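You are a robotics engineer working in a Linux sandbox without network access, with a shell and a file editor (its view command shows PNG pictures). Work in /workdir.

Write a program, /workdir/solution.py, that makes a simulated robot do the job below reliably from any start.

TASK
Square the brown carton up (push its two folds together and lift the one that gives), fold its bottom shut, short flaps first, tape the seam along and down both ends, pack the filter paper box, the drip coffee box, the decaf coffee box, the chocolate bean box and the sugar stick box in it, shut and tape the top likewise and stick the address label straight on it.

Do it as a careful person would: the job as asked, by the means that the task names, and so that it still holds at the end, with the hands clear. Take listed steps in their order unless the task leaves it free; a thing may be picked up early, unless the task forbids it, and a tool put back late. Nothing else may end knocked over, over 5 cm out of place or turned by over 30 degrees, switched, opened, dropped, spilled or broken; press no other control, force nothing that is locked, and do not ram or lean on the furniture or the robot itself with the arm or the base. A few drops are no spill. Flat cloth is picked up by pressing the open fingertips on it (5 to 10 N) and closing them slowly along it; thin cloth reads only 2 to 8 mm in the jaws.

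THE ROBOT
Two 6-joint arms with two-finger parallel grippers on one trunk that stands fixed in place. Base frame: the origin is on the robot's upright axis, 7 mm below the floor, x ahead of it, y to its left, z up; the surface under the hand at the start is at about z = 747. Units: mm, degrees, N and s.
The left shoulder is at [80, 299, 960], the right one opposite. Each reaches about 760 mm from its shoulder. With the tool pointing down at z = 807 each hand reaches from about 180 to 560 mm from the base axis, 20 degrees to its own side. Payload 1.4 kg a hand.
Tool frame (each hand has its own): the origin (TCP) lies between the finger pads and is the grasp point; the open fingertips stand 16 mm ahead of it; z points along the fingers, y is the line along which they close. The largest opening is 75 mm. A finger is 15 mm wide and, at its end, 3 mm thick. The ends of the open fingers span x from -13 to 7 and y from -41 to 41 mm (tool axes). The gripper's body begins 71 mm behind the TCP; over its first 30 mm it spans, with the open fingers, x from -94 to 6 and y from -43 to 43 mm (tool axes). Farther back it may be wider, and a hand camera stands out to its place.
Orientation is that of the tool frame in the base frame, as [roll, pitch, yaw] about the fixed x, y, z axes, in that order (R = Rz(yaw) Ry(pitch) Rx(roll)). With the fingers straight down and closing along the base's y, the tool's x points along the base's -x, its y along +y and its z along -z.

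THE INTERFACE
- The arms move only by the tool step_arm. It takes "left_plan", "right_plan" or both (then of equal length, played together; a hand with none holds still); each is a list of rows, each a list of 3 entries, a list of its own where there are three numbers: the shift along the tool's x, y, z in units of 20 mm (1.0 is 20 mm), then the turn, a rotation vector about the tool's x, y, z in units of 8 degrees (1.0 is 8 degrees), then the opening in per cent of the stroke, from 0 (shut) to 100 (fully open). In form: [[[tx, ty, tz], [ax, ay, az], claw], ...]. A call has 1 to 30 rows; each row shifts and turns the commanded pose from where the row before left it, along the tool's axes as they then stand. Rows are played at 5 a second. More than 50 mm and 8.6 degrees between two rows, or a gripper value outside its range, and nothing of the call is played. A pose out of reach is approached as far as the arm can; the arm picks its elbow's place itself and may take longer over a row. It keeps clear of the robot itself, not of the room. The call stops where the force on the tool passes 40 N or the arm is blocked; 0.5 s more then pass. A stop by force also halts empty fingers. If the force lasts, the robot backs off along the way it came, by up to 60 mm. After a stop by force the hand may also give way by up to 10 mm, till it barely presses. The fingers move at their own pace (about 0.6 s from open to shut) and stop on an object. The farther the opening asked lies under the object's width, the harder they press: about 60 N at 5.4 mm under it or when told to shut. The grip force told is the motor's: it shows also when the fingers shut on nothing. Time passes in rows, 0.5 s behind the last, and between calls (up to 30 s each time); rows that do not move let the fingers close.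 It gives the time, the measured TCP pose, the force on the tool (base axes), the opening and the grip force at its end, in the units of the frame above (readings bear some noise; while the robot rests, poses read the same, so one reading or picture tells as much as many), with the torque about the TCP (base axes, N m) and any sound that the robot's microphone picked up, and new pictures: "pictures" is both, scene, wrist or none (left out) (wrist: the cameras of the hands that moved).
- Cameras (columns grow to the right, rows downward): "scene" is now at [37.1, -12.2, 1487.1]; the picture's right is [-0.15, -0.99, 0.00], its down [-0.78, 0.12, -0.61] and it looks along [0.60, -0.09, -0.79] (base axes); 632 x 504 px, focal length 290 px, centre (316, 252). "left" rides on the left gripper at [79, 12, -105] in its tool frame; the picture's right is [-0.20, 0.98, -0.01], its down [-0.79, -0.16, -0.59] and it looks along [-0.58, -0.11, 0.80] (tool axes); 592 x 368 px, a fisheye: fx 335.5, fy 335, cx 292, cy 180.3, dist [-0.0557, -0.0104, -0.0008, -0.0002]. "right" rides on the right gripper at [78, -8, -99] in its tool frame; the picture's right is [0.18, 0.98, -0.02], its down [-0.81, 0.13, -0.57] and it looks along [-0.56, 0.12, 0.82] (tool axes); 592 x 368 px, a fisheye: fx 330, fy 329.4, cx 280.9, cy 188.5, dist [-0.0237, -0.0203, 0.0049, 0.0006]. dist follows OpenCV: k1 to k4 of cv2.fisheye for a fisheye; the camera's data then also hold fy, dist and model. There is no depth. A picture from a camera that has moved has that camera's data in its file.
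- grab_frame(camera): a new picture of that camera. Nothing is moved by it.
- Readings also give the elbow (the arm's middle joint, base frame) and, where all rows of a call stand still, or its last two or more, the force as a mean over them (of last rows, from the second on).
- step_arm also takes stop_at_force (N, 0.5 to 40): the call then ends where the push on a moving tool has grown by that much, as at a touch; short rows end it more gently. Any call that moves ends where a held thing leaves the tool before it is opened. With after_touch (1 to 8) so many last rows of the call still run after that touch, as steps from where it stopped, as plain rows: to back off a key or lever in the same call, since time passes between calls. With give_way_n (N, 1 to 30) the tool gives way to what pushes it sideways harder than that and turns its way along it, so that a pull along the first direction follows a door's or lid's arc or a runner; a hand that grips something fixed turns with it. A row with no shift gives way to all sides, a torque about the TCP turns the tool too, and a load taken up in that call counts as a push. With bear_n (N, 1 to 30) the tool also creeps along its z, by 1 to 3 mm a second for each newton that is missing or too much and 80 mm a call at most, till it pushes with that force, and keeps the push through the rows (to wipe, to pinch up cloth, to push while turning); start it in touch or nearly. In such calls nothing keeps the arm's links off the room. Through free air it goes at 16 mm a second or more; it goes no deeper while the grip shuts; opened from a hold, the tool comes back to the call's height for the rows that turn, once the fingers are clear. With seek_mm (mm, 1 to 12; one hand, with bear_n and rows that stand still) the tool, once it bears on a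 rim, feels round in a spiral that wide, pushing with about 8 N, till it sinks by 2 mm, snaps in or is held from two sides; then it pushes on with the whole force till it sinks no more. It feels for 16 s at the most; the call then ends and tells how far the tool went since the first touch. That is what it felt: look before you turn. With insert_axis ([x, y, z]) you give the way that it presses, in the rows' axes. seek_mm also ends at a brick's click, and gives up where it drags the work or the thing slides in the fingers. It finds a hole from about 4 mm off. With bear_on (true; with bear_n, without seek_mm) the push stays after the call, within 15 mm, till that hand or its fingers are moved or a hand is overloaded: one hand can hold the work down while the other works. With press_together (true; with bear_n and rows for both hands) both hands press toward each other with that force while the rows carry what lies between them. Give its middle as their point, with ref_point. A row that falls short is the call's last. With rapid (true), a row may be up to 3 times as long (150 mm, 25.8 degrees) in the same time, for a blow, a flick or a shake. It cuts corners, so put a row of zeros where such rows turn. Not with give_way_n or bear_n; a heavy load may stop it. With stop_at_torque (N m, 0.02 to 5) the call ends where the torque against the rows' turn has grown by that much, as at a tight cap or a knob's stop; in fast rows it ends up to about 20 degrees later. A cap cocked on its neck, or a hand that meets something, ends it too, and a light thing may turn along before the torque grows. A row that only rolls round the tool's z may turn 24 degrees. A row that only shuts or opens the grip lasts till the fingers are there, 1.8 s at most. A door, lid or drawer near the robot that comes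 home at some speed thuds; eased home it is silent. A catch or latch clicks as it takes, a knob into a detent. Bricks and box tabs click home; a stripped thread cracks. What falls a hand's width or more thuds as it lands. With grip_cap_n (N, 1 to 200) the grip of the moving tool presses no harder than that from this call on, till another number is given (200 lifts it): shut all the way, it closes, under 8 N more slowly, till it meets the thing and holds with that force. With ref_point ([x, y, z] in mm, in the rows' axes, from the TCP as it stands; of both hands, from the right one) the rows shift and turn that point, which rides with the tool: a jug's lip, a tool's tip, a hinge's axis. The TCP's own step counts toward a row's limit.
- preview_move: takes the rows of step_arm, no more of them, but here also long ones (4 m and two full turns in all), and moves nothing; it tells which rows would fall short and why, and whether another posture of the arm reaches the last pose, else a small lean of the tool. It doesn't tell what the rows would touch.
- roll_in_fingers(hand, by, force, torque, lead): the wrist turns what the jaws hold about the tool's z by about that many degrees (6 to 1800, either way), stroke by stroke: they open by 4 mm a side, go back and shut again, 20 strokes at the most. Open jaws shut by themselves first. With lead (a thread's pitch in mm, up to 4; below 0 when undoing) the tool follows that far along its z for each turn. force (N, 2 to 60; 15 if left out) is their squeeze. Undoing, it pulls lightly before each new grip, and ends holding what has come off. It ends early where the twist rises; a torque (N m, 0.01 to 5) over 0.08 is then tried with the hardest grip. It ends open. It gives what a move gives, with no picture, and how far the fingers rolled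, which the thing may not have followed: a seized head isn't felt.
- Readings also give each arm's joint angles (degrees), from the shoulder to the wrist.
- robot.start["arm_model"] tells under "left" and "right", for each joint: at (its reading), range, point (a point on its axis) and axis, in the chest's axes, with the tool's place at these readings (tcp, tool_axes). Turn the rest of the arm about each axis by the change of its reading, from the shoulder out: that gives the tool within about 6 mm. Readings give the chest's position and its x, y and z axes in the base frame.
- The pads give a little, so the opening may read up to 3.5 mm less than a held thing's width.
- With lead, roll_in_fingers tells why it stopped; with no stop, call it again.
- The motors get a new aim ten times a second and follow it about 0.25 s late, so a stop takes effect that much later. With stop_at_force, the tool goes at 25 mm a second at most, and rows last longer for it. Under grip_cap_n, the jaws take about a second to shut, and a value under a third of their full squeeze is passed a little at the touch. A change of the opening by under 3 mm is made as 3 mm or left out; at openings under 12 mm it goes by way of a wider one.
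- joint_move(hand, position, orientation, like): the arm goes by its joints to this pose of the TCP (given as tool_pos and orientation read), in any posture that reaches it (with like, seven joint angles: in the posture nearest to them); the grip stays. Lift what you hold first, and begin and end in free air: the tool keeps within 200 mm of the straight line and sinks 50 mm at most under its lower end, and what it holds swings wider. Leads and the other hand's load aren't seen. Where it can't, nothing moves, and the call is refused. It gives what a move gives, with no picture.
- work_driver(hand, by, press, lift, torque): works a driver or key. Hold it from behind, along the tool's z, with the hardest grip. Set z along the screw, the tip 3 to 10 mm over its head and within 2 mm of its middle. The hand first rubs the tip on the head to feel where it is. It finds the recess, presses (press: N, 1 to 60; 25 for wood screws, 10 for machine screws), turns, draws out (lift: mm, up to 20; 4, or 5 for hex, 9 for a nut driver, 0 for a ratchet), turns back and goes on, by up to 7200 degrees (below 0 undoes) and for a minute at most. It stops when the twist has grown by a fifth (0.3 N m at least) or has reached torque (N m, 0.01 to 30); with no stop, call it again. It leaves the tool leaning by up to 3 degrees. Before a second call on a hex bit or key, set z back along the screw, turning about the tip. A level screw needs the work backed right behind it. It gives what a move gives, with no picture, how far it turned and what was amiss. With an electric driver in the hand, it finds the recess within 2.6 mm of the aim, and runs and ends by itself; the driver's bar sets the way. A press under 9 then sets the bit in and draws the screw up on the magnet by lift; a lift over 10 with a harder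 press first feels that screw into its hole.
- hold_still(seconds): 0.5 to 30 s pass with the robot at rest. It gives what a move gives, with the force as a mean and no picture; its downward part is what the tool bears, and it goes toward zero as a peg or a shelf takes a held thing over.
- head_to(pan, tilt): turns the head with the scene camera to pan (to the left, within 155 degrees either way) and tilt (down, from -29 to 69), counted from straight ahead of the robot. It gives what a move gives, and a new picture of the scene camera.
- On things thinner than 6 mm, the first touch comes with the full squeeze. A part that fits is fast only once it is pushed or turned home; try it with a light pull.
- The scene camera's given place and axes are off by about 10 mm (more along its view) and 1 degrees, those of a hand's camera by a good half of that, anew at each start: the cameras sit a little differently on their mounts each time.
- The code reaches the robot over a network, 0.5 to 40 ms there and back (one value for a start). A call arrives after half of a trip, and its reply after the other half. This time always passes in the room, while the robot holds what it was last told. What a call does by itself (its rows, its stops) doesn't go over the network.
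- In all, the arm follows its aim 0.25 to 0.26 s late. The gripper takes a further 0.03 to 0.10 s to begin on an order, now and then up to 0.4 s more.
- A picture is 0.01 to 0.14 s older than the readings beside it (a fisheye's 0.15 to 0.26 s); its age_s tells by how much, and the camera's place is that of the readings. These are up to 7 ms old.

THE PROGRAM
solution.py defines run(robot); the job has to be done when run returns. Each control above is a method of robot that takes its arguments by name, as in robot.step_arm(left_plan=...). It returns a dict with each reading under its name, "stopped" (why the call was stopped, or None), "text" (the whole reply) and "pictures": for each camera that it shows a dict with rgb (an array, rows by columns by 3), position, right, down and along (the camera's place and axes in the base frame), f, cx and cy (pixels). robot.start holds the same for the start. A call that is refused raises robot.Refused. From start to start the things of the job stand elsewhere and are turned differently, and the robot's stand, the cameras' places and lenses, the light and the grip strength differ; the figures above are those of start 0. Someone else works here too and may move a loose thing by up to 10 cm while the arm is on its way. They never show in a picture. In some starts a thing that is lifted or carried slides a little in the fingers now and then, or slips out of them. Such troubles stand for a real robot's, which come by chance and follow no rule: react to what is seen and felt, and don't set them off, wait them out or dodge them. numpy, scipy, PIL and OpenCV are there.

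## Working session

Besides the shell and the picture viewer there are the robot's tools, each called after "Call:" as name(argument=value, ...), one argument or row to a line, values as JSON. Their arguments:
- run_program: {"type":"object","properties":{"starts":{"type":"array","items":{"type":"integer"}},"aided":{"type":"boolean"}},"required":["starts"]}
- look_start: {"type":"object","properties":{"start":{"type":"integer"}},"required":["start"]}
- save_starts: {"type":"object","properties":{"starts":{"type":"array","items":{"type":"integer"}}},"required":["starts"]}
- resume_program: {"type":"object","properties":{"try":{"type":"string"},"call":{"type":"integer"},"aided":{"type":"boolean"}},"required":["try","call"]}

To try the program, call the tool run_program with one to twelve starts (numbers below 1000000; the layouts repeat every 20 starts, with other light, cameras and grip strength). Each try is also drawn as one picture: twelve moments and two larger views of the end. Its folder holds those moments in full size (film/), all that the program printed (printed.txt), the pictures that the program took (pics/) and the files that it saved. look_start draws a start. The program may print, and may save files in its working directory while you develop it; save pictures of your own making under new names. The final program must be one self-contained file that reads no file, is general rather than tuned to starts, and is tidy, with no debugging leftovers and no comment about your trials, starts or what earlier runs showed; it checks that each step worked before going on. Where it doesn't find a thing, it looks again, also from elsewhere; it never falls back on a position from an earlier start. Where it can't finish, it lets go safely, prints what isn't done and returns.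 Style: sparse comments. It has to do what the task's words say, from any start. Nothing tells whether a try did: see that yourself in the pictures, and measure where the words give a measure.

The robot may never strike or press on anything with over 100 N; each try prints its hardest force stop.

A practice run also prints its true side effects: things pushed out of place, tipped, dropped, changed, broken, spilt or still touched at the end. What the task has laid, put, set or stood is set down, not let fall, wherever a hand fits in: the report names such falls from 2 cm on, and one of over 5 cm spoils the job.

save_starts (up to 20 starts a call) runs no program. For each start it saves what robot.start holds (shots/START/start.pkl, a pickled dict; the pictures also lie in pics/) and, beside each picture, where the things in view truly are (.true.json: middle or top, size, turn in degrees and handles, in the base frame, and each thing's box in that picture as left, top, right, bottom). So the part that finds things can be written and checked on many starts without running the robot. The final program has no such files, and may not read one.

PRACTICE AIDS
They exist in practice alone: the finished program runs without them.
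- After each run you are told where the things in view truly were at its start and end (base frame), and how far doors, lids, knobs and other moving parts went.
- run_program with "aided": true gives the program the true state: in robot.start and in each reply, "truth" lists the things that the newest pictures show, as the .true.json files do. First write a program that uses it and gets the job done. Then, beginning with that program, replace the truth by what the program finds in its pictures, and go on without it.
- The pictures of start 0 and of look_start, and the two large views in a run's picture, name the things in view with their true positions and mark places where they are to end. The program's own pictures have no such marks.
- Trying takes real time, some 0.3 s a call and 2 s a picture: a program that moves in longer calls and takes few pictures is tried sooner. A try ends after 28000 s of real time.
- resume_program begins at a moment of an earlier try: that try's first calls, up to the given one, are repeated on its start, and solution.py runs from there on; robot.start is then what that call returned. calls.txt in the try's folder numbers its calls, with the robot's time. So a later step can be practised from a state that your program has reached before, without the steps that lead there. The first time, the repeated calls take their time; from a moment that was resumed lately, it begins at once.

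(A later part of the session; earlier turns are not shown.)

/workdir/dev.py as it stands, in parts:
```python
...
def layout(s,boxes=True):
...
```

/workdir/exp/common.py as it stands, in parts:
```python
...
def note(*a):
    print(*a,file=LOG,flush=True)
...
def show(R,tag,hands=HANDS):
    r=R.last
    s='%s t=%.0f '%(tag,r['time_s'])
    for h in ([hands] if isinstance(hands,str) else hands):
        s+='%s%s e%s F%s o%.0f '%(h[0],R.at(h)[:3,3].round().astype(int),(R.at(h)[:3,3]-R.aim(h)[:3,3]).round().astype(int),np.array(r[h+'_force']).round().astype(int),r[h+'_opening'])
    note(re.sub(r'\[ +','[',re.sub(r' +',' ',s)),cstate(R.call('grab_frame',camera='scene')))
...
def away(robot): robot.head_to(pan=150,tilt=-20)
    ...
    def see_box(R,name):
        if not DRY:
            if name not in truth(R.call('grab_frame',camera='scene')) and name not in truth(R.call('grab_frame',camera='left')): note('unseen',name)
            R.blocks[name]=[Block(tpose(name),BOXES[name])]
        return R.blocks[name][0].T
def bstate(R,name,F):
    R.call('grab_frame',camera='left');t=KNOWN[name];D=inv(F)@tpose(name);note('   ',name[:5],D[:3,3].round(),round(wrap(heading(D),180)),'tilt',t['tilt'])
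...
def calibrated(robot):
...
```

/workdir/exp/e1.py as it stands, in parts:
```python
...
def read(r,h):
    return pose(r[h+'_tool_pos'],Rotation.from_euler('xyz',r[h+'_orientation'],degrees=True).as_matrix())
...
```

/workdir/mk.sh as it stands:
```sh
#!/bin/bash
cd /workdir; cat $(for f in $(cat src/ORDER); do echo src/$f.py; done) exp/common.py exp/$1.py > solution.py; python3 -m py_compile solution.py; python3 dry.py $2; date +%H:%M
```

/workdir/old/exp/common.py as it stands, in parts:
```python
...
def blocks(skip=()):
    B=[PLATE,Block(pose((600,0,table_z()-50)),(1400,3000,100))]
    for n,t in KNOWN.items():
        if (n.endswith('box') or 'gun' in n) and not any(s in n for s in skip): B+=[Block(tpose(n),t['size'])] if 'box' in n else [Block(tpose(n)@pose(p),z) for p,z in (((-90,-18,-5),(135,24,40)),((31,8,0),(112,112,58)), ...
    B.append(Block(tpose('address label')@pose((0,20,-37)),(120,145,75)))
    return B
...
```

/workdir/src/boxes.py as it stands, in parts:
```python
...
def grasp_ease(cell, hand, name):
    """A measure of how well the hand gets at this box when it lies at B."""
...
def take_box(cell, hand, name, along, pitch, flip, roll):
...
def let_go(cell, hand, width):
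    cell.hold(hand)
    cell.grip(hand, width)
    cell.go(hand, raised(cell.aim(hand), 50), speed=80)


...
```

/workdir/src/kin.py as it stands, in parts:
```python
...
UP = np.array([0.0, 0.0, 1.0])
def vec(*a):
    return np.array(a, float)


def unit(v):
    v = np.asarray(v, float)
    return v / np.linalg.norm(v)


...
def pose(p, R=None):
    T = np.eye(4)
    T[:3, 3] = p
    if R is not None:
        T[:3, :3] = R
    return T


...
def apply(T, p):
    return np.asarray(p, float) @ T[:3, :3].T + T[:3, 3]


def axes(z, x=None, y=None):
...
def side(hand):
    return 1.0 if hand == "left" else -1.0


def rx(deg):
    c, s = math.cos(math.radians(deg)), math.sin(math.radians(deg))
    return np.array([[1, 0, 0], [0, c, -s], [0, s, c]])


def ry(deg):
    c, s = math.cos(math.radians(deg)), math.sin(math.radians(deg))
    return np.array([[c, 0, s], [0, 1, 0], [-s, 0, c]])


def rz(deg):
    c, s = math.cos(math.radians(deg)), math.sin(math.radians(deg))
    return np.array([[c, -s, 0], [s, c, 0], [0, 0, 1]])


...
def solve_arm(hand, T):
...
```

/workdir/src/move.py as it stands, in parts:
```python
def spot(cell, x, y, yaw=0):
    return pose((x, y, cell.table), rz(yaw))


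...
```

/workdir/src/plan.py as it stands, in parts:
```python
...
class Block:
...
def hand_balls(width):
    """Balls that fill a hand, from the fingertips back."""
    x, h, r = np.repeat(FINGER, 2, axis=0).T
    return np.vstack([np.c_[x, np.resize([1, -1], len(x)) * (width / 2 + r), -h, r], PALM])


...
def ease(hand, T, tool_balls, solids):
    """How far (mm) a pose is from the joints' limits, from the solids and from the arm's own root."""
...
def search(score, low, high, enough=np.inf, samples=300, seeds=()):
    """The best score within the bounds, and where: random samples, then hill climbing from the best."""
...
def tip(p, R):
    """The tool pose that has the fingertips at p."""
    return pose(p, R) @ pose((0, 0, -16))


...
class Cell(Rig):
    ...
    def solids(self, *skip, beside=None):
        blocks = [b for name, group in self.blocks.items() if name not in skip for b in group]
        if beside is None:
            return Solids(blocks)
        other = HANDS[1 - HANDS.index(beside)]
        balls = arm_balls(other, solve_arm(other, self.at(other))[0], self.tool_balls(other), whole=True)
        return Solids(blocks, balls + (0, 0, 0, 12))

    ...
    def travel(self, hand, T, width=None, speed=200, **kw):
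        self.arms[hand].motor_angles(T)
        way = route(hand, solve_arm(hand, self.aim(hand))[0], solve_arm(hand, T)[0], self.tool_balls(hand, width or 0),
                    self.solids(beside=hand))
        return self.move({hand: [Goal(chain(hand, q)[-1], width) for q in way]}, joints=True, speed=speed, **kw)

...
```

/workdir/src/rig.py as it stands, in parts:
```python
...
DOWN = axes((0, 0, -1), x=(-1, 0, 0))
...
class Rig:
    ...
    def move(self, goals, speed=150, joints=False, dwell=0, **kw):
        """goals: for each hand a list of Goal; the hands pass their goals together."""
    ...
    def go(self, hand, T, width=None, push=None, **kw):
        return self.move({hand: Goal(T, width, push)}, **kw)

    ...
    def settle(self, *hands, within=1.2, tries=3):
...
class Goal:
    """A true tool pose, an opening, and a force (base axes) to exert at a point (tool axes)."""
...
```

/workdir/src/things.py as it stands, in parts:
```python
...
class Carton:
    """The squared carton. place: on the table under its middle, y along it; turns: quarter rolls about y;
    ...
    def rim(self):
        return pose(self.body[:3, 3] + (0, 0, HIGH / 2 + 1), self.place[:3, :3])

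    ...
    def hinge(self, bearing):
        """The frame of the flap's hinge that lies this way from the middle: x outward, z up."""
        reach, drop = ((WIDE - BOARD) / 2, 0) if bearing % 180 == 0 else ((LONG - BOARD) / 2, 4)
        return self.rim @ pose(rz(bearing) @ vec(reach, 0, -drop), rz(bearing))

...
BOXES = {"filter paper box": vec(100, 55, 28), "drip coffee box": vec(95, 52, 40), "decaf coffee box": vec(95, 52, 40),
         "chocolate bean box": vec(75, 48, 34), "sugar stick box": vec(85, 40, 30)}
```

Call:
run_program(
  starts=[0,1,5,15],
  aided=true,
)

```text
start 0: the program ran to its end; ended at 48 s after 41 calls; force stops 0; side effects: none; picture: runs/059_start0/film.png
truly, at the start (base frame, mm): brown carton middle [436.0, 54.0, 748.0], turned -94.0 degrees; filter paper box middle [618.0, 102.0, 761.0], turned 123.0 degrees; brown carton inside top [392.0, 57.0, 825.0], turned -94.0 degrees; drip coffee box middle [556.0, 224.0, 767.0], turned -10.0 degrees; decaf coffee box middle [620.0, 367.0, 767.0], turned 90.0 degrees; chocolate bean box middle [439.0, 298.0, 764.0], turned 178.0 degrees; sugar stick box middle [324.0, 360.0, 762.0], turned 8.0 degrees; address label middle [374.0, -428.0, 822.0], turned -94.0 degrees; brown carton back bottom flap middle [338.0, -90.0, 758.0], turned to 0.0 degrees (shut 90.0, open 0.0); brown carton front bottom flap middle [348.0, 60.0, 748.0], turned to 0.0 degrees (shut 90.0, open 0.0); brown carton back wall middle [427.0, -95.0, 758.0], turned to 178.0 degrees (shut 90.0, open 0.0); brown carton left bottom flap middle [354.0, 95.0, 755.0], turned to 0.0 degrees (shut 90.0, open 0.0); brown carton left wall middle [439.0, 89.0, 755.0], turned to 2.0 degrees (shut 90.0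, open 0.0); brown carton back top flap middle [516.0, -101.0, 758.0], turned to 0.0 degrees (shut 90.0, open 0.0); brown carton front top flap middle [525.0, 49.0, 748.0], turned to 0.0 degrees (shut 90.0, open 0.0); brown carton left top flap middle [523.0, 84.0, 755.0], turned to 0.0 degrees (shut 90.0, open 0.0)
truly, at the end (base frame, mm): brown carton middle [436.0, 54.0, 748.0], turned -94.0 degrees; filter paper box middle [618.0, 102.0, 761.0], turned 123.0 degrees; brown carton inside top [392.0, 57.0, 825.0], turned -94.0 degrees; drip coffee box middle [557.0, 224.0, 767.0], turned -9.0 degrees; sugar stick box middle [324.0, 357.0, 762.0], turned 7.0 degrees; address label middle [374.0, -428.0, 822.0], turned -94.0 degrees; label feeder middle [407.0, -430.0, 784.0], turned -94.0 degrees; brown carton left bottom flap middle [354.0, 95.0, 755.0], turned to 0.0 degrees (shut 90.0, open 0.0); brown carton left wall middle [439.0, 89.0, 755.0], turned to 2.0 degrees (shut 90.0, open 0.0); brown carton front bottom flap middle [348.0, 60.0, 748.0], turned to 0.0 degrees (shut 90.0, open 0.0); red tape gun middle [468.0, -283.0, 776.0], turned 6.0 degrees; slate coaster middle [440.0, 673.0, 751.0], turned 35.0 degrees; brown carton left top flap middle [523.0, 84.0, 755.0], turned to 0.0 degrees (shut 90.0, open 0.0); roast sample tin middle [350.0, -766.0, 778.0], turned -94.0 degrees; brown carton front top flap middle [525.0, 49.0, 748.0], turned to 0.0 degrees (shut 90.0, open 0.0); brown carton right bottom flap middle [340.0, -125.0, 751.0], turned to -0.0 degrees (shut 90.0, open 0.0)
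truly, parts that move: brown carton back bottom flap turns from 90 (shut) to 0 (open) degrees: 0 at the start, 0 to 0 on the way, 0 at the end; brown carton front bottom flap turns from 90 (shut) to 0 (open) degrees: 0 at the start, 0 to 0 on the way, 0 at the end; brown carton back wall turns from 90 (shut) to 0 (open) degrees: 178 at the start, 178 to 178 on the way, 178 at the end; brown carton left bottom flap turns from 90 (shut) to 0 (open) degrees: 0 at the start, 0 to 0 on the way, 0 at the end; brown carton left wall turns from 90 (shut) to 0 (open) degrees: 2 at the start, 2 to 2 on the way, 2 at the end; brown carton back top flap turns from 90 (shut) to 0 (open) degrees: 0 at the start, 0 to 0 on the way, 0 at the end; brown carton front top flap turns from 90 (shut) to 0 (open) degrees: 0 at the start, 0 to 0 on the way, 0 at the end; brown carton left top flap turns from 90 (shut) to 0 (open) degrees: 0 at the start, 0 to 0 on the way, 0 at the end

start 1: the program crashed; ended at 20 s after 13 calls; force stops 0; side effects: mo filters broken; picture: runs/059_start1/film.png
truly, at the start (base frame, mm): brown carton middle [354.0, 103.0, 742.0], turned -84.0 degrees; filter paper box middle [308.0, 304.0, 754.0], turned 111.0 degrees; brown carton inside top [310.0, 98.0, 818.0], turned -84.0 degrees; drip coffee box middle [225.0, 457.0, 760.0], turned -135.0 degrees; decaf coffee box middle [415.0, 260.0, 760.0], turned 167.0 degrees; chocolate bean box middle [363.0, 435.0, 757.0], turned 42.0 degrees; sugar stick box middle [210.0, 302.0, 755.0], turned -25.0 degrees; address label middle [371.0, -383.0, 815.0], turned -84.0 degrees; brown carton back bottom flap middle [281.0, -55.0, 751.0], turned to 0.0 degrees (shut 90.0, open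 0.0); brown carton front bottom flap middle [266.0, 94.0, 742.0], turned to 0.0 degrees (shut 90.0, open 0.0); brown carton left bottom flap middle [266.0, 129.0, 748.0], turned to 0.0 degrees (shut 90.0, open 0.0); brown carton back wall middle [369.0, -46.0, 751.0], turned to 178.0 degrees (shut 90.0, open 0.0); brown carton left wall middle [351.0, 138.0, 748.0], turned to 2.0 degrees (shut 90.0, open 0.0); brown carton back top flap middle [458.0, -38.0, 751.0], turned to 0.0 degrees (shut 90.0, open 0.0); brown carton front top flap middle [443.0, 112.0, 742.0], turned to 0.0 degrees (shut 90.0, open 0.0); brown carton left top flap middle [435.0, 146.0, 748.0], turned to 0.0 degrees (shut 90.0, open 0.0)
truly, at the end (base frame, mm): brown carton middle [354.0, 103.0, 742.0], turned -84.0 degrees; filter paper box middle [303.0, 299.0, 754.0], turned 116.0 degrees; brown carton inside top [310.0, 98.0, 818.0], turned -84.0 degrees; drip coffee box middle [225.0, 457.0, 760.0], turned -135.0 degrees; decaf coffee box middle [415.0, 260.0, 760.0], turned 167.0 degrees; chocolate bean box middle [363.0, 435.0, 757.0], turned 42.0 degrees; sugar stick box middle [210.0, 302.0, 755.0], turned -25.0 degrees; address label middle [371.0, -383.0, 815.0], turned -84.0 degrees; brown carton left wall middle [351.0, 138.0, 748.0], turned to 2.0 degrees (shut 90.0, open 0.0); brown carton left bottom flap middle [266.0, 129.0, 748.0], turned to 0.0 degrees (shut 90.0, open 0.0); label feeder middle [404.0, -380.0, 777.0], turned -84.0 degrees; brown carton left top flap middle [435.0, 146.0, 748.0], turned to 0.0 degrees (shut 90.0, open 0.0); brown carton front bottom flap middle [266.0, 94.0, 742.0], turned to 0.0 degrees (shut 90.0, open 0.0); brown carton front top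 flap middle [443.0, 112.0, 742.0], turned to 0.0 degrees (shut 90.0, open 0.0); roast sample tin middle [402.0, -721.0, 771.0], turned -84.0 degrees; red tape gun middle [430.0, -232.0, 769.0], turned 4.0 degrees
truly, parts that move: brown carton back bottom flap turns from 90 (shut) to 0 (open) degrees: 0 at the start, 0 to 0 on the way, 0 at the end; brown carton front bottom flap turns from 90 (shut) to 0 (open) degrees: 0 at the start, 0 to 0 on the way, 0 at the end; brown carton left bottom flap turns from 90 (shut) to 0 (open) degrees: 0 at the start, 0 to 0 on the way, 0 at the end; brown carton back wall turns from 90 (shut) to 0 (open) degrees: 178 at the start, 178 to 178 on the way, 178 at the end; brown carton left wall turns from 90 (shut) to 0 (open) degrees: 2 at the start, 2 to 2 on the way, 2 at the end; brown carton back top flap turns from 90 (shut) to 0 (open) degrees: 0 at the start, 0 to 0 on the way, 0 at the end; brown carton front top flap turns from 90 (shut) to 0 (open) degrees: 0 at the start, 0 to 0 on the way, 0 at the end; brown carton left top flap turns from 90 (shut) to 0 (open) degrees: 0 at the start, 0 to 0 on the way, 0 at the end
Traceback (most recent call last):
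  File "solution.py", line 1462, in run
    g=take_box(R,'left',n,-al,*v,0)
  File "solution.py", line 1260, in take_box
    raise Trouble("the %s hand missed the %s" % (hand, name))
<run_path>.Trouble: the left hand missed the filter paper box

start 5: the program ran to its end; ended at 24 s after 28 calls; force stops 0; side effects: none; picture: runs/059_start5/film.png
truly, at the start (base frame, mm): brown carton middle [448.0, -3.0, 739.0], turned -103.0 degrees; filter paper box middle [717.0, 216.0, 751.0], turned 69.0 degrees; brown carton inside top [405.0, 7.0, 816.0], turned -103.0 degrees; drip coffee box middle [381.0, 185.0, 757.0], turned -86.0 degrees; decaf coffee box middle [511.0, 231.0, 757.0], turned 34.0 degrees; chocolate bean box middle [672.0, 30.0, 754.0], turned 59.0 degrees; sugar stick box middle [629.0, -82.0, 752.0], turned 164.0 degrees; address label middle [453.0, -534.0, 812.0], turned -120.0 degrees; brown carton back bottom flap middle [329.0, -130.0, 748.0], turned to 0.0 degrees (shut 90.0, open 0.0); brown carton right bottom flap middle [325.0, -165.0, 742.0], turned to -0.0 degrees (shut 90.0, open 0.0); brown carton back wall middle [415.0, -149.0, 748.0], turned to 178.0 degrees (shut 90.0, open 0.0); brown carton front bottom flap middle [362.0, 16.0, 739.0], turned to 0.0 degrees (shut 90.0, open 0.0); brown carton left bottom flap middle [373.0, 50.0, 746.0], turned to 0.0 degrees (shut 90.0, open 0.0); brown carton back top flap middle [502.0, -169.0, 748.0], turned to 0.0 degrees (shut 90.0, open 0.0); brown carton left wall middle [456.0, 31.0, 746.0], turned to 2.0 degrees (shut 90.0, open 0.0); brown carton front top flap middle [535.0, -23.0, 739.0], turned to 0.0 degrees (shut 90.0, open 0.0)
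truly, at the end (base frame, mm): filter paper box middle [643.0, 228.0, 751.0], turned 69.0 degrees; decaf coffee box middle [511.0, 231.0, 757.0], turned 34.0 degrees; chocolate bean box middle [672.0, 30.0, 754.0], turned 59.0 degrees; sugar stick box middle [629.0, -82.0, 752.0], turned 164.0 degrees; address label middle [453.0, -534.0, 812.0], turned -120.0 degrees; brown carton left top flap middle [539.0, 12.0, 746.0], turned to 0.0 degrees (shut 90.0, open 0.0); brown carton left wall middle [456.0, 31.0, 746.0], turned to 2.0 degrees (shut 90.0, open 0.0); brown carton front top flap middle [535.0, -23.0, 739.0], turned to 0.0 degrees (shut 90.0, open 0.0); label feeder middle [481.0, -551.0, 775.0], turned -120.0 degrees; red tape gun middle [486.0, -361.0, 766.0], turned -12.0 degrees; carton leaflet middle [840.0, -101.0, 870.0], turned -97.0 degrees; brown carton right bottom flap middle [325.0, -165.0, 742.0], turned to -0.0 degrees (shut 90.0, open 0.0); brown carton right wall middle [407.0, -184.0, 742.0], turned to 2.0 degrees (shut 90.0, open 0.0); brown carton right top flap middle [490.0, -203.0, 742.0], turned to -0.0 degrees (shut 90.0, open 0.0); brown carton back bottom flap middle [329.0, -130.0, 748.0], turned to 0.0 degrees (shut 90.0, open 0.0); brown carton back wall middle [415.0, -149.0, 748.0], turned to 178.0 degrees (shut 90.0, open 0.0)
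truly, parts that move: brown carton back bottom flap turns from 90 (shut) to 0 (open) degrees: 0 at the start, 0 to 0 on the way, 0 at the end; brown carton right bottom flap turns from 90 (shut) to 0 (open) degrees: -0 at the start, -0 to -0 on the way, -0 at the end; brown carton back wall turns from 90 (shut) to 0 (open) degrees: 178 at the start, 178 to 178 on the way, 178 at the end; brown carton front bottom flap turns from 90 (shut) to 0 (open) degrees: 0 at the start, 0 to 0 on the way, 0 at the end; brown carton left bottom flap turns from 90 (shut) to 0 (open) degrees: 0 at the start, 0 to 0 on the way, 0 at the end; brown carton back top flap turns from 90 (shut) to 0 (open) degrees: 0 at the start, 0 to 0 on the way, 0 at the end; brown carton left wall turns from 90 (shut) to 0 (open) degrees: 2 at the start, 2 to 2 on the way, 2 at the end; brown carton front top flap turns from 90 (shut) to 0 (open) degrees: 0 at the start, 0 to 0 on the way, 0 at the end

start 15: the program ran to its end; ended at 25 s after 28 calls; force stops 0; side effects: none; picture: runs/059_start15/film.png
truly, at the start (base frame, mm): brown carton middle [404.0, 87.0, 743.0], turned -77.0 degrees; filter paper box middle [512.0, 452.0, 755.0], turned -61.0 degrees; brown carton inside top [360.0, 77.0, 819.0], turned -77.0 degrees; drip coffee box middle [732.0, 356.0, 761.0], turned -79.0 degrees; decaf coffee box middle [548.0, 263.0, 761.0], turned 20.0 degrees; chocolate bean box middle [644.0, 258.0, 758.0], turned 92.0 degrees; sugar stick box middle [351.0, 238.0, 756.0], turned 174.0 degrees; address label middle [441.0, -405.0, 816.0], turned -101.0 degrees; brown carton back bottom flap middle [351.0, -79.0, 752.0], turned to 0.0 degrees (shut 90.0, open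 0.0); brown carton front bottom flap middle [317.0, 67.0, 743.0], turned to 0.0 degrees (shut 90.0, open 0.0); brown carton left bottom flap middle [313.0, 102.0, 749.0], turned to 0.0 degrees (shut 90.0, open 0.0); brown carton back wall middle [438.0, -59.0, 752.0], turned to 178.0 degrees (shut 90.0, open 0.0); brown carton left wall middle [396.0, 121.0, 749.0], turned to 2.0 degrees (shut 90.0, open 0.0); brown carton left top flap middle [479.0, 140.0, 749.0], turned to 0.0 degrees (shut 90.0, open 0.0); brown carton back top flap middle [524.0, -39.0, 752.0], turned to 0.0 degrees (shut 90.0, open 0.0); brown carton front top flap middle [490.0, 107.0, 743.0], turned to 0.0 degrees (shut 90.0, open 0.0)
truly, at the end (base frame, mm): filter paper box middle [512.0, 452.0, 755.0], turned -61.0 degrees; drip coffee box middle [732.0, 356.0, 761.0], turned -79.0 degrees; decaf coffee box middle [548.0, 263.0, 761.0], turned 20.0 degrees; chocolate bean box middle [644.0, 258.0, 758.0], turned 92.0 degrees; address label middle [441.0, -405.0, 816.0], turned -101.0 degrees; label feeder middle [474.0, -411.0, 778.0], turned -101.0 degrees; brown carton left top flap middle [479.0, 140.0, 749.0], turned to 0.0 degrees (shut 90.0, open 0.0); brown carton front top flap middle [490.0, 107.0, 743.0], turned to 0.0 degrees (shut 90.0, open 0.0); red tape gun middle [521.0, -237.0, 770.0], turned 8.0 degrees; size sign middle [601.0, 748.0, 776.0], turned -59.0 degrees; brown carton right bottom flap middle [363.0, -113.0, 745.0], turned to -0.0 degrees (shut 90.0, open 0.0); riser knob middle [542.0, -714.0, 750.0], turned -90.0 degrees; brown carton back top flap middle [524.0, -39.0, 752.0], turned to 0.0 degrees (shut 90.0, open 0.0); carton leaflet middle [816.0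, -37.0, 874.0], turned -85.0 degrees; brown carton back bottom flap middle [351.0, -79.0, 752.0], turned to 0.0 degrees (shut 90.0, open 0.0); brown carton right wall middle [446.0, -94.0, 745.0], turned to 2.0 degrees (shut 90.0, open 0.0)
truly, parts that move: brown carton back bottom flap turns from 90 (shut) to 0 (open) degrees: 0 at the start, 0 to 0 on the way, 0 at the end; brown carton front bottom flap turns from 90 (shut) to 0 (open) degrees: 0 at the start, 0 to 0 on the way, 0 at the end; brown carton left bottom flap turns from 90 (shut) to 0 (open) degrees: 0 at the start, 0 to 0 on the way, 0 at the end; brown carton back wall turns from 90 (shut) to 0 (open) degrees: 178 at the start, 178 to 178 on the way, 178 at the end; brown carton left wall turns from 90 (shut) to 0 (open) degrees: 2 at the start, 2 to 2 on the way, 2 at the end; brown carton left top flap turns from 90 (shut) to 0 (open) degrees: 0 at the start, 0 to 0 on the way, 0 at the end; brown carton back top flap turns from 90 (shut) to 0 (open) degrees: 0 at the start, 0 to 0 on the way, 0 at the end; brown carton front top flap turns from 90 (shut) to 0 (open) degrees: 0 at the start, 0 to 0 on the way, 0 at the end
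```

```bash
cd /workdir && ./L 4 110 | sed 's/ C\[.*//' | grep -v -e ^grip -e ^lift
```

```text
runs/059_start0
skip filter paper box
drip coffee box 24 [ 5.  -0.2]
    drip  [ 3. -3.  4.] 1 tilt 0
skip decaf coffee box
chocolate bean box 40 [4.9 0.3]
    choco [-3.  4.  2.] 1 tilt 1
sugar stick box 60 [-8. -1.]
    sugar [ 2. -5. -0.] -1 tilt 1
runs/059_start1
filter paper box 60 [31.5  0.8]
  !call 10  heard: crack
runs/059_start15
drip coffee box 48 [728. 360. 777.]
above t=12 l[728 361 815] e[-1 1 -3] F[6 -1 0] o30 
on t=14 l[728 363 795] e[0 3 3] F[0 0 1] o30 
press t=15 l[724 363 786] e[-5 3 -7] F[-1 0 6] o30 
    drip  [0. 0. 0.] 0 tilt 0
15 t=16 l[710 361 786] e[-3 3 -7] F[2 -1 6] o30  
    drip  [0. 0. 0.] 0 tilt 0
30 t=18 l[672 358 763] e[-27 0 -29] F[-1 -1 1] o30  
    drip  [0. 0. 0.] 0 tilt 0
50 t=19 l[651 356 750] e[-28 1 -42] F[3 0 1] o30  
    drip  [0. 0. 0.] 0 tilt 0
80 t=21 l[619 353 751] e[-30 0 -42] F[2 0 0] o30  
    drip  [0. 0. 0.] 0 tilt 0
runs/059_start5
filter paper box 45 [713. 220. 761.]
above t=11 l[715 222 807] e[1 2 5] F[-3 0 0] o30 
on t=13 l[715 222 781] e[1 2 4] F[-1 0 0] o30 
press t=14 l[706 221 764] e[-8 2 -13] F[0 -1 5] o30 
    filte [0. 0. 0.] 0 tilt 0
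15 t=16 l[694 222 764] e[-5 0 -13] F[4 -1 5] o30  
    filte [-2. 10.  0.] 0 tilt 0
30 t=17 l[679 225 764] e[-6 1 -13] F[2 -1 4] o30  
    filte [-4. 25.  0.] 0 tilt 0
50 t=18 l[659 227 765] e[-6 2 -12] F[3 0 4] o30  
    filte [-8. 44.  0.] 0 tilt 0
80 t=20 l[629 232 766] e[-7 2 -11] F[3 0 5] o30  
    filte [-15.  73.   0.] 0 tilt 0
```

```bash
cd /workdir
cat > exp/e40.py <<'EOF'
def run(robot):
    global BOX_GRIP_FORCE
    R=calibrated(robot)
    for n,mode in (('drip coffee box','hook'),('drip coffee box','top'),('chocolate bean box','top')):
        B=see_box(R,n);top=apply(B,(0,0,BOXES[n][2]/2));d=unit((top-(60,300,0))*(1,1,0));az=math.degrees(math.atan2(d[1],d[0]))
        e=(BOXES[n][:2]/2/np.abs(d@B[:3,:2])).min()+8 if mode=='hook' else 12
        F=8 if mode=='hook' else 16
        for tilt in range(30,70,3):
            Q=rz(az)@ry(-tilt)@DOWN
            if solve_arm('left',tip(top+e*d+25*UP,Q))[1]>4: break
        note(n,mode,tilt,top.round())
        T=lambda s,z=0:tip(top+(e-s)*d+z*UP,Q)@pose((-7,0,0))
        R.travel('left',T(0,25),30);R.settle('left')
        R.move({'left':[T(0,-2),Goal(T(0,-2),push=-F*UP)]},speed=30,dwell=1);show(R,'press','left')
        for s in (15,30):
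            R.go('left',T(s,-2),push=-F*UP,speed=30,dwell=1);show(R,str(s),'left');bstate(R,n,B)
        R.move({'left':[T(30),T(30,40)]})
    n='filter paper box'
    B=see_box(R,n);m=grasp_ease(R,'left',n)
    val,v=search(lambda v:m(B,-36,*v,0),(-10,-1),(40,1),15,40)
    for F in (12,20,28,36):
        BOX_GRIP_FORCE=F;note(F,val)
        g=take_box(R,'left',n,-36,*v,0)
        R.go('left',B@g,speed=40);let_go(R,'left',72);R.blocks[n]=[Block(B,BOXES[n])]
    away(robot)
EOF
./mk.sh e40 15 | tail -3
```

```text
    filte [  0.  -0. -50.] 0 tilt 0
dry ok
03:56
```

Call:
run_program(
  starts=[15],
  aided=true,
)

```text
start 15: the program crashed; ended at 79 s after 76 calls; force stops 0; side effects: mo filters broken; picture: runs/060_start15/film.png
truly, at the start (base frame, mm): brown carton middle [404.0, 87.0, 743.0], turned -77.0 degrees; filter paper box middle [512.0, 452.0, 755.0], turned -61.0 degrees; brown carton inside top [360.0, 77.0, 819.0], turned -77.0 degrees; drip coffee box middle [732.0, 356.0, 761.0], turned -79.0 degrees; decaf coffee box middle [548.0, 263.0, 761.0], turned 20.0 degrees; chocolate bean box middle [644.0, 258.0, 758.0], turned 92.0 degrees; sugar stick box middle [351.0, 238.0, 756.0], turned 174.0 degrees; address label middle [441.0, -405.0, 816.0], turned -101.0 degrees; brown carton back bottom flap middle [351.0, -79.0, 752.0], turned to 0.0 degrees (shut 90.0, open 0.0); brown carton front bottom flap middle [317.0, 67.0, 743.0], turned to 0.0 degrees (shut 90.0, open 0.0); brown carton left bottom flap middle [313.0, 102.0, 749.0], turned to 0.0 degrees (shut 90.0, open 0.0); brown carton back wall middle [438.0, -59.0, 752.0], turned to 178.0 degrees (shut 90.0, open 0.0); brown carton left wall middle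 [396.0, 121.0, 749.0], turned to 2.0 degrees (shut 90.0, open 0.0); brown carton left top flap middle [479.0, 140.0, 749.0], turned to 0.0 degrees (shut 90.0, open 0.0); brown carton back top flap middle [524.0, -39.0, 752.0], turned to 0.0 degrees (shut 90.0, open 0.0); brown carton front top flap middle [490.0, 107.0, 743.0], turned to 0.0 degrees (shut 90.0, open 0.0)
truly, at the end (base frame, mm): brown carton middle [404.0, 87.0, 743.0], turned -77.0 degrees; filter paper box middle [510.0, 450.0, 755.0], turned -61.0 degrees; brown carton inside top [360.0, 77.0, 819.0], turned -77.0 degrees; drip coffee box middle [683.0, 351.0, 761.0], turned -82.0 degrees; decaf coffee box middle [548.0, 263.0, 761.0], turned 20.0 degrees; chocolate bean box middle [626.0, 259.0, 758.0], turned 93.0 degrees; sugar stick box middle [351.0, 238.0, 756.0], turned 174.0 degrees; address label middle [441.0, -405.0, 816.0], turned -101.0 degrees; label feeder middle [474.0, -411.0, 778.0], turned -101.0 degrees; size sign middle [601.0, 748.0, 776.0], turned -59.0 degrees; roast sample tin middle [452.0, -718.0, 772.0], turned -90.0 degrees; brown carton left top flap middle [479.0, 140.0, 749.0], turned to 0.0 degrees (shut 90.0, open 0.0); brown carton left wall middle [396.0, 121.0, 749.0], turned to 2.0 degrees (shut 90.0, open 0.0); red tape gun middle [521.0, -237.0, 770.0], turned 8.0 degrees; brown carton front top flap middle [490.0, 107.0, 743.0], turned to 0.0 degrees (shut 90.0, open 0.0); brown carton right bottom flap middle [363.0, -113.0, 745.0], turned to -0.0 degrees (shut 90.0, open 0.0)
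truly, parts that move: brown carton back bottom flap turns from 90 (shut) to 0 (open) degrees: 0 at the start, 0 to 0 on the way, 0 at the end; brown carton front bottom flap turns from 90 (shut) to 0 (open) degrees: 0 at the start, 0 to 0 on the way, 0 at the end; brown carton left bottom flap turns from 90 (shut) to 0 (open) degrees: 0 at the start, 0 to 0 on the way, 0 at the end; brown carton back wall turns from 90 (shut) to 0 (open) degrees: 178 at the start, 178 to 178 on the way, 178 at the end; brown carton left wall turns from 90 (shut) to 0 (open) degrees: 2 at the start, 2 to 2 on the way, 2 at the end; brown carton left top flap turns from 90 (shut) to 0 (open) degrees: 0 at the start, 0 to 0 on the way, 0 at the end; brown carton back top flap turns from 90 (shut) to 0 (open) degrees: 0 at the start, 0 to 0 on the way, 0 at the end; brown carton front top flap turns from 90 (shut) to 0 (open) degrees: 0 at the start, 0 to 0 on the way, 0 at the end
Traceback (most recent call last):
  File "solution.py", line 1475, in run
    g=take_box(R,'left',n,-36,*v,0)
  File "solution.py", line 1260, in take_box
    raise Trouble("the %s hand missed the %s" % (hand, name))
<run_path>.Trouble: the left hand missed the filter paper box
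```

```bash
cd /workdir && ./L 1 110 | sed 's/ C\[.*//' | grep -v -e ^grip -e ^lift
```

```text
runs/060_start15
drip coffee box hook 54 [728. 360. 777.]
press t=14 l[749 360 782] e[-4 -2 -8] F[-1 1 8] o30 
15 t=16 l[737 358 783] e[-1 -2 -7] F[5 0 5] o30 
    drip  [ -1. -13.   0.] 0 tilt 0
30 t=17 l[722 357 783] e[-1 -3 -7] F[3 1 6] o30  
    drip  [ -2. -28.   0.] -2 tilt 0
drip coffee box top 42 [697. 357. 777.]
press t=25 l[695 358 783] e[-9 1 -9] F[-3 0 19] o30  
15 t=26 l[691 358 783] e[3 1 -9] F[4 0 12] o30  
    drip  [ 1. -2.  0.] 0 tilt 0
30 t=27 l[676 356 783] e[2 1 -8] F[3 0 13] o30  
    drip  [ -1. -18.   0.] 0 tilt 0
chocolate bean box top 30 [640. 262. 771.]
press t=34 l[644 263 781] e[-6 2 -5] F[0 -1 17] o30  
15 t=35 l[642 263 781] e[7 1 -5] F[4 -1 12] o30  
    choco [0. 0. 0.] 0 tilt 0
30 t=37 l[631 264 781] e[11 1 -5] F[4 0 11] o30  
    choco [ 0. 11.  0.] 0 tilt 0
12 84.52990839447793
    filte [-2. -2.  3.] 2 tilt 0
20 84.52990839447793
    filte [ 4. -2.  2.] 1 tilt 0
28 84.52990839447793
  !call 75  heard: crack
```

```bash
cd /workdir
cat > /tmp/a.py <<'EOF'
exec(open('/workdir/dev.py').read())
c=layout(0,False)
def flap(K,bearing,a,r,off,R,across=0): return pose(apply(K.hinge(bearing),ry(-a)@vec(off,across,r)),K.rim[:3,:3]@R)@pose((0,0,-16))
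S=c.solids('gun','feeder')
def ez(h,Ts,w=0): 
    b=hand_balls(w);return min(ease(h,T,b,S) for T in Ts)
def short(K,h,cam,mx):
    s=side(h)
    def sc(v): return ez(h,[flap(K,90*s,a,55,6,ry(-v[0])@axes(rx(-s*np.interp(a,(0,110,170),(v[1],v[2],12)))@-UP,x=(0,s*cam,0))@rz(v[3])) for a in (-20,45,100,mx)])
    return search(sc,(-10,30,25,-15),(14,60,45,15),30,20)[0] if cam>0 else search(sc,(-10,25,10,-15),(14,36,25,15),30,20)[0]
def sole(K):
    def sc(v): return ez('left',[K.rim@pose((28,0,z),rz(v[0])@ry(-v[1]))@tip((0,-58,0),axes(rx(-38.3)@-UP,x=(0,-1,0))) for z in (0,90)])
    return search(sc,(-12,-5),(12,8),30,20)[0]
def near(K):
    def sc(v): return ez('right',[flap(K,180,a,58,3,rz(v[2])@ry(-np.interp(a,(0,90),v[:2]))@DOWN) for a in (-20,45,92)],60)
    return search(sc,(55,40,-1),(80,70,1),30,20)[0]
def far(K):
    def sc(v): return ez('left',[flap(K,0,a,58,5,ry(np.interp(a,(0,90),v[:2]))@axes(rx(-v[2])@-UP,x=(0,1,0))@rz(v[3])) for a in (-20,45,92)])
    return search(sc,(-10,-5,30,-30),(5,20,60,30),30,20)[0]
for turns,mx in ((3,104),(1,167)):
  for x in (400,430,462):
    for y in (10,50,90,130):
        row=[]
        for yaw in (-8,0,8):
            K=Carton(spot(c,x,y,yaw),turns)
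            row.append(' '.join('%4d'%min(v,30) for v in [short(K,'left',1,mx),short(K,'right',1,mx),near(K),far(K)]+([short(K,'left',-1,mx),sole(K)] if turns==3 else [])))
        print(turns,x,'%3d'%y,' | '.join(row))
EOF
time python3 /tmp/a.py
```

```text
3 400  10   30   30   -5   30   30   30 |   30   30   -7   30   30   25 |   30   30   -5   30   30 -100
3 400  50   30   30   -5   30   30   30 |   30   30   -7   30   30   30 |   30   30   -5   30   30   14
3 400  90   30   30   -5   30   30   30 |   30   30   -7   30   30   30 |   30   30   -5   30   30   30
3 400 130   30   30   -5   30   30   30 |   30   30   -7   30   30   30 |   30   30   -5   30   30   30
3 430  10   30   30   17   30   30   30 |   30   30   14   30   30   30 |   30   30   17   30   30    3
3 430  50   30   30   17   30   30   30 |   30   30   14   30   30   30 |   30   30   17   30   30   19
3 430  90   30   30   17   30   30   30 |   30   30   14   30   30   30 |   30   30   17   30   30   30
3 430 130   30   30   17   30   30   30 |   30   30   14   30   30   30 |   30   30   17   30   30   30
3 462  10   30   30   30   30   30   30 |   30   30   30   30   30   30 |   30   30   30   30   30    9
3 462  50   30   30   30   30   30   30 |   30   30   30   30   30   30 |   30   30   30   30   30   24
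3 462  90   30   30   30   30   30   30 |   30   30   30   30   30   30 |   30   30   30   30   30   30
3 462 130   30   30   30   30   30   30 |   30   30   30   30   30   30 |   30   30   30   30   30   30
1 400  10   30   30   30   30 |   30   30   30   30 |   30   30   30   30
1 400  50   30   30   30   30 |   30   30   30   30 |   30   30   30   30
1 400  90   30   30   30   30 |   30   30   30   30 |   30   30   30   30
1 400 130   30   30   30   30 |   30   30   30   30 |   30   30   30   30
1 430  10   30   30   30   30 |   30   30   30   30 |   30   30   30   30
1 430  50   30   30   30   30 |   30   30   30   30 |   30   30   30   30
1 430  90   30   30   30   30 |   30   30   30   30 |   30   30   30   30
1 430 130   30   30   30   30 |   30   30   30   30 |   30   30   30   30
1 462  10   30   30   30   25 |   30   30   30   30 |   30   30   30   30
1 462  50   30   30   30   28 |   30   30   30   30 |   30   30   30   30
1 462  90   30   30   30   19 |   30   30   30   30 |   30   30   30   30
1 462 130   30   30   30   12 |   30   30   30   30 |   30   30   30   30
real	0m13.069s
user	0m13.167s
sys	0m0.050s
```

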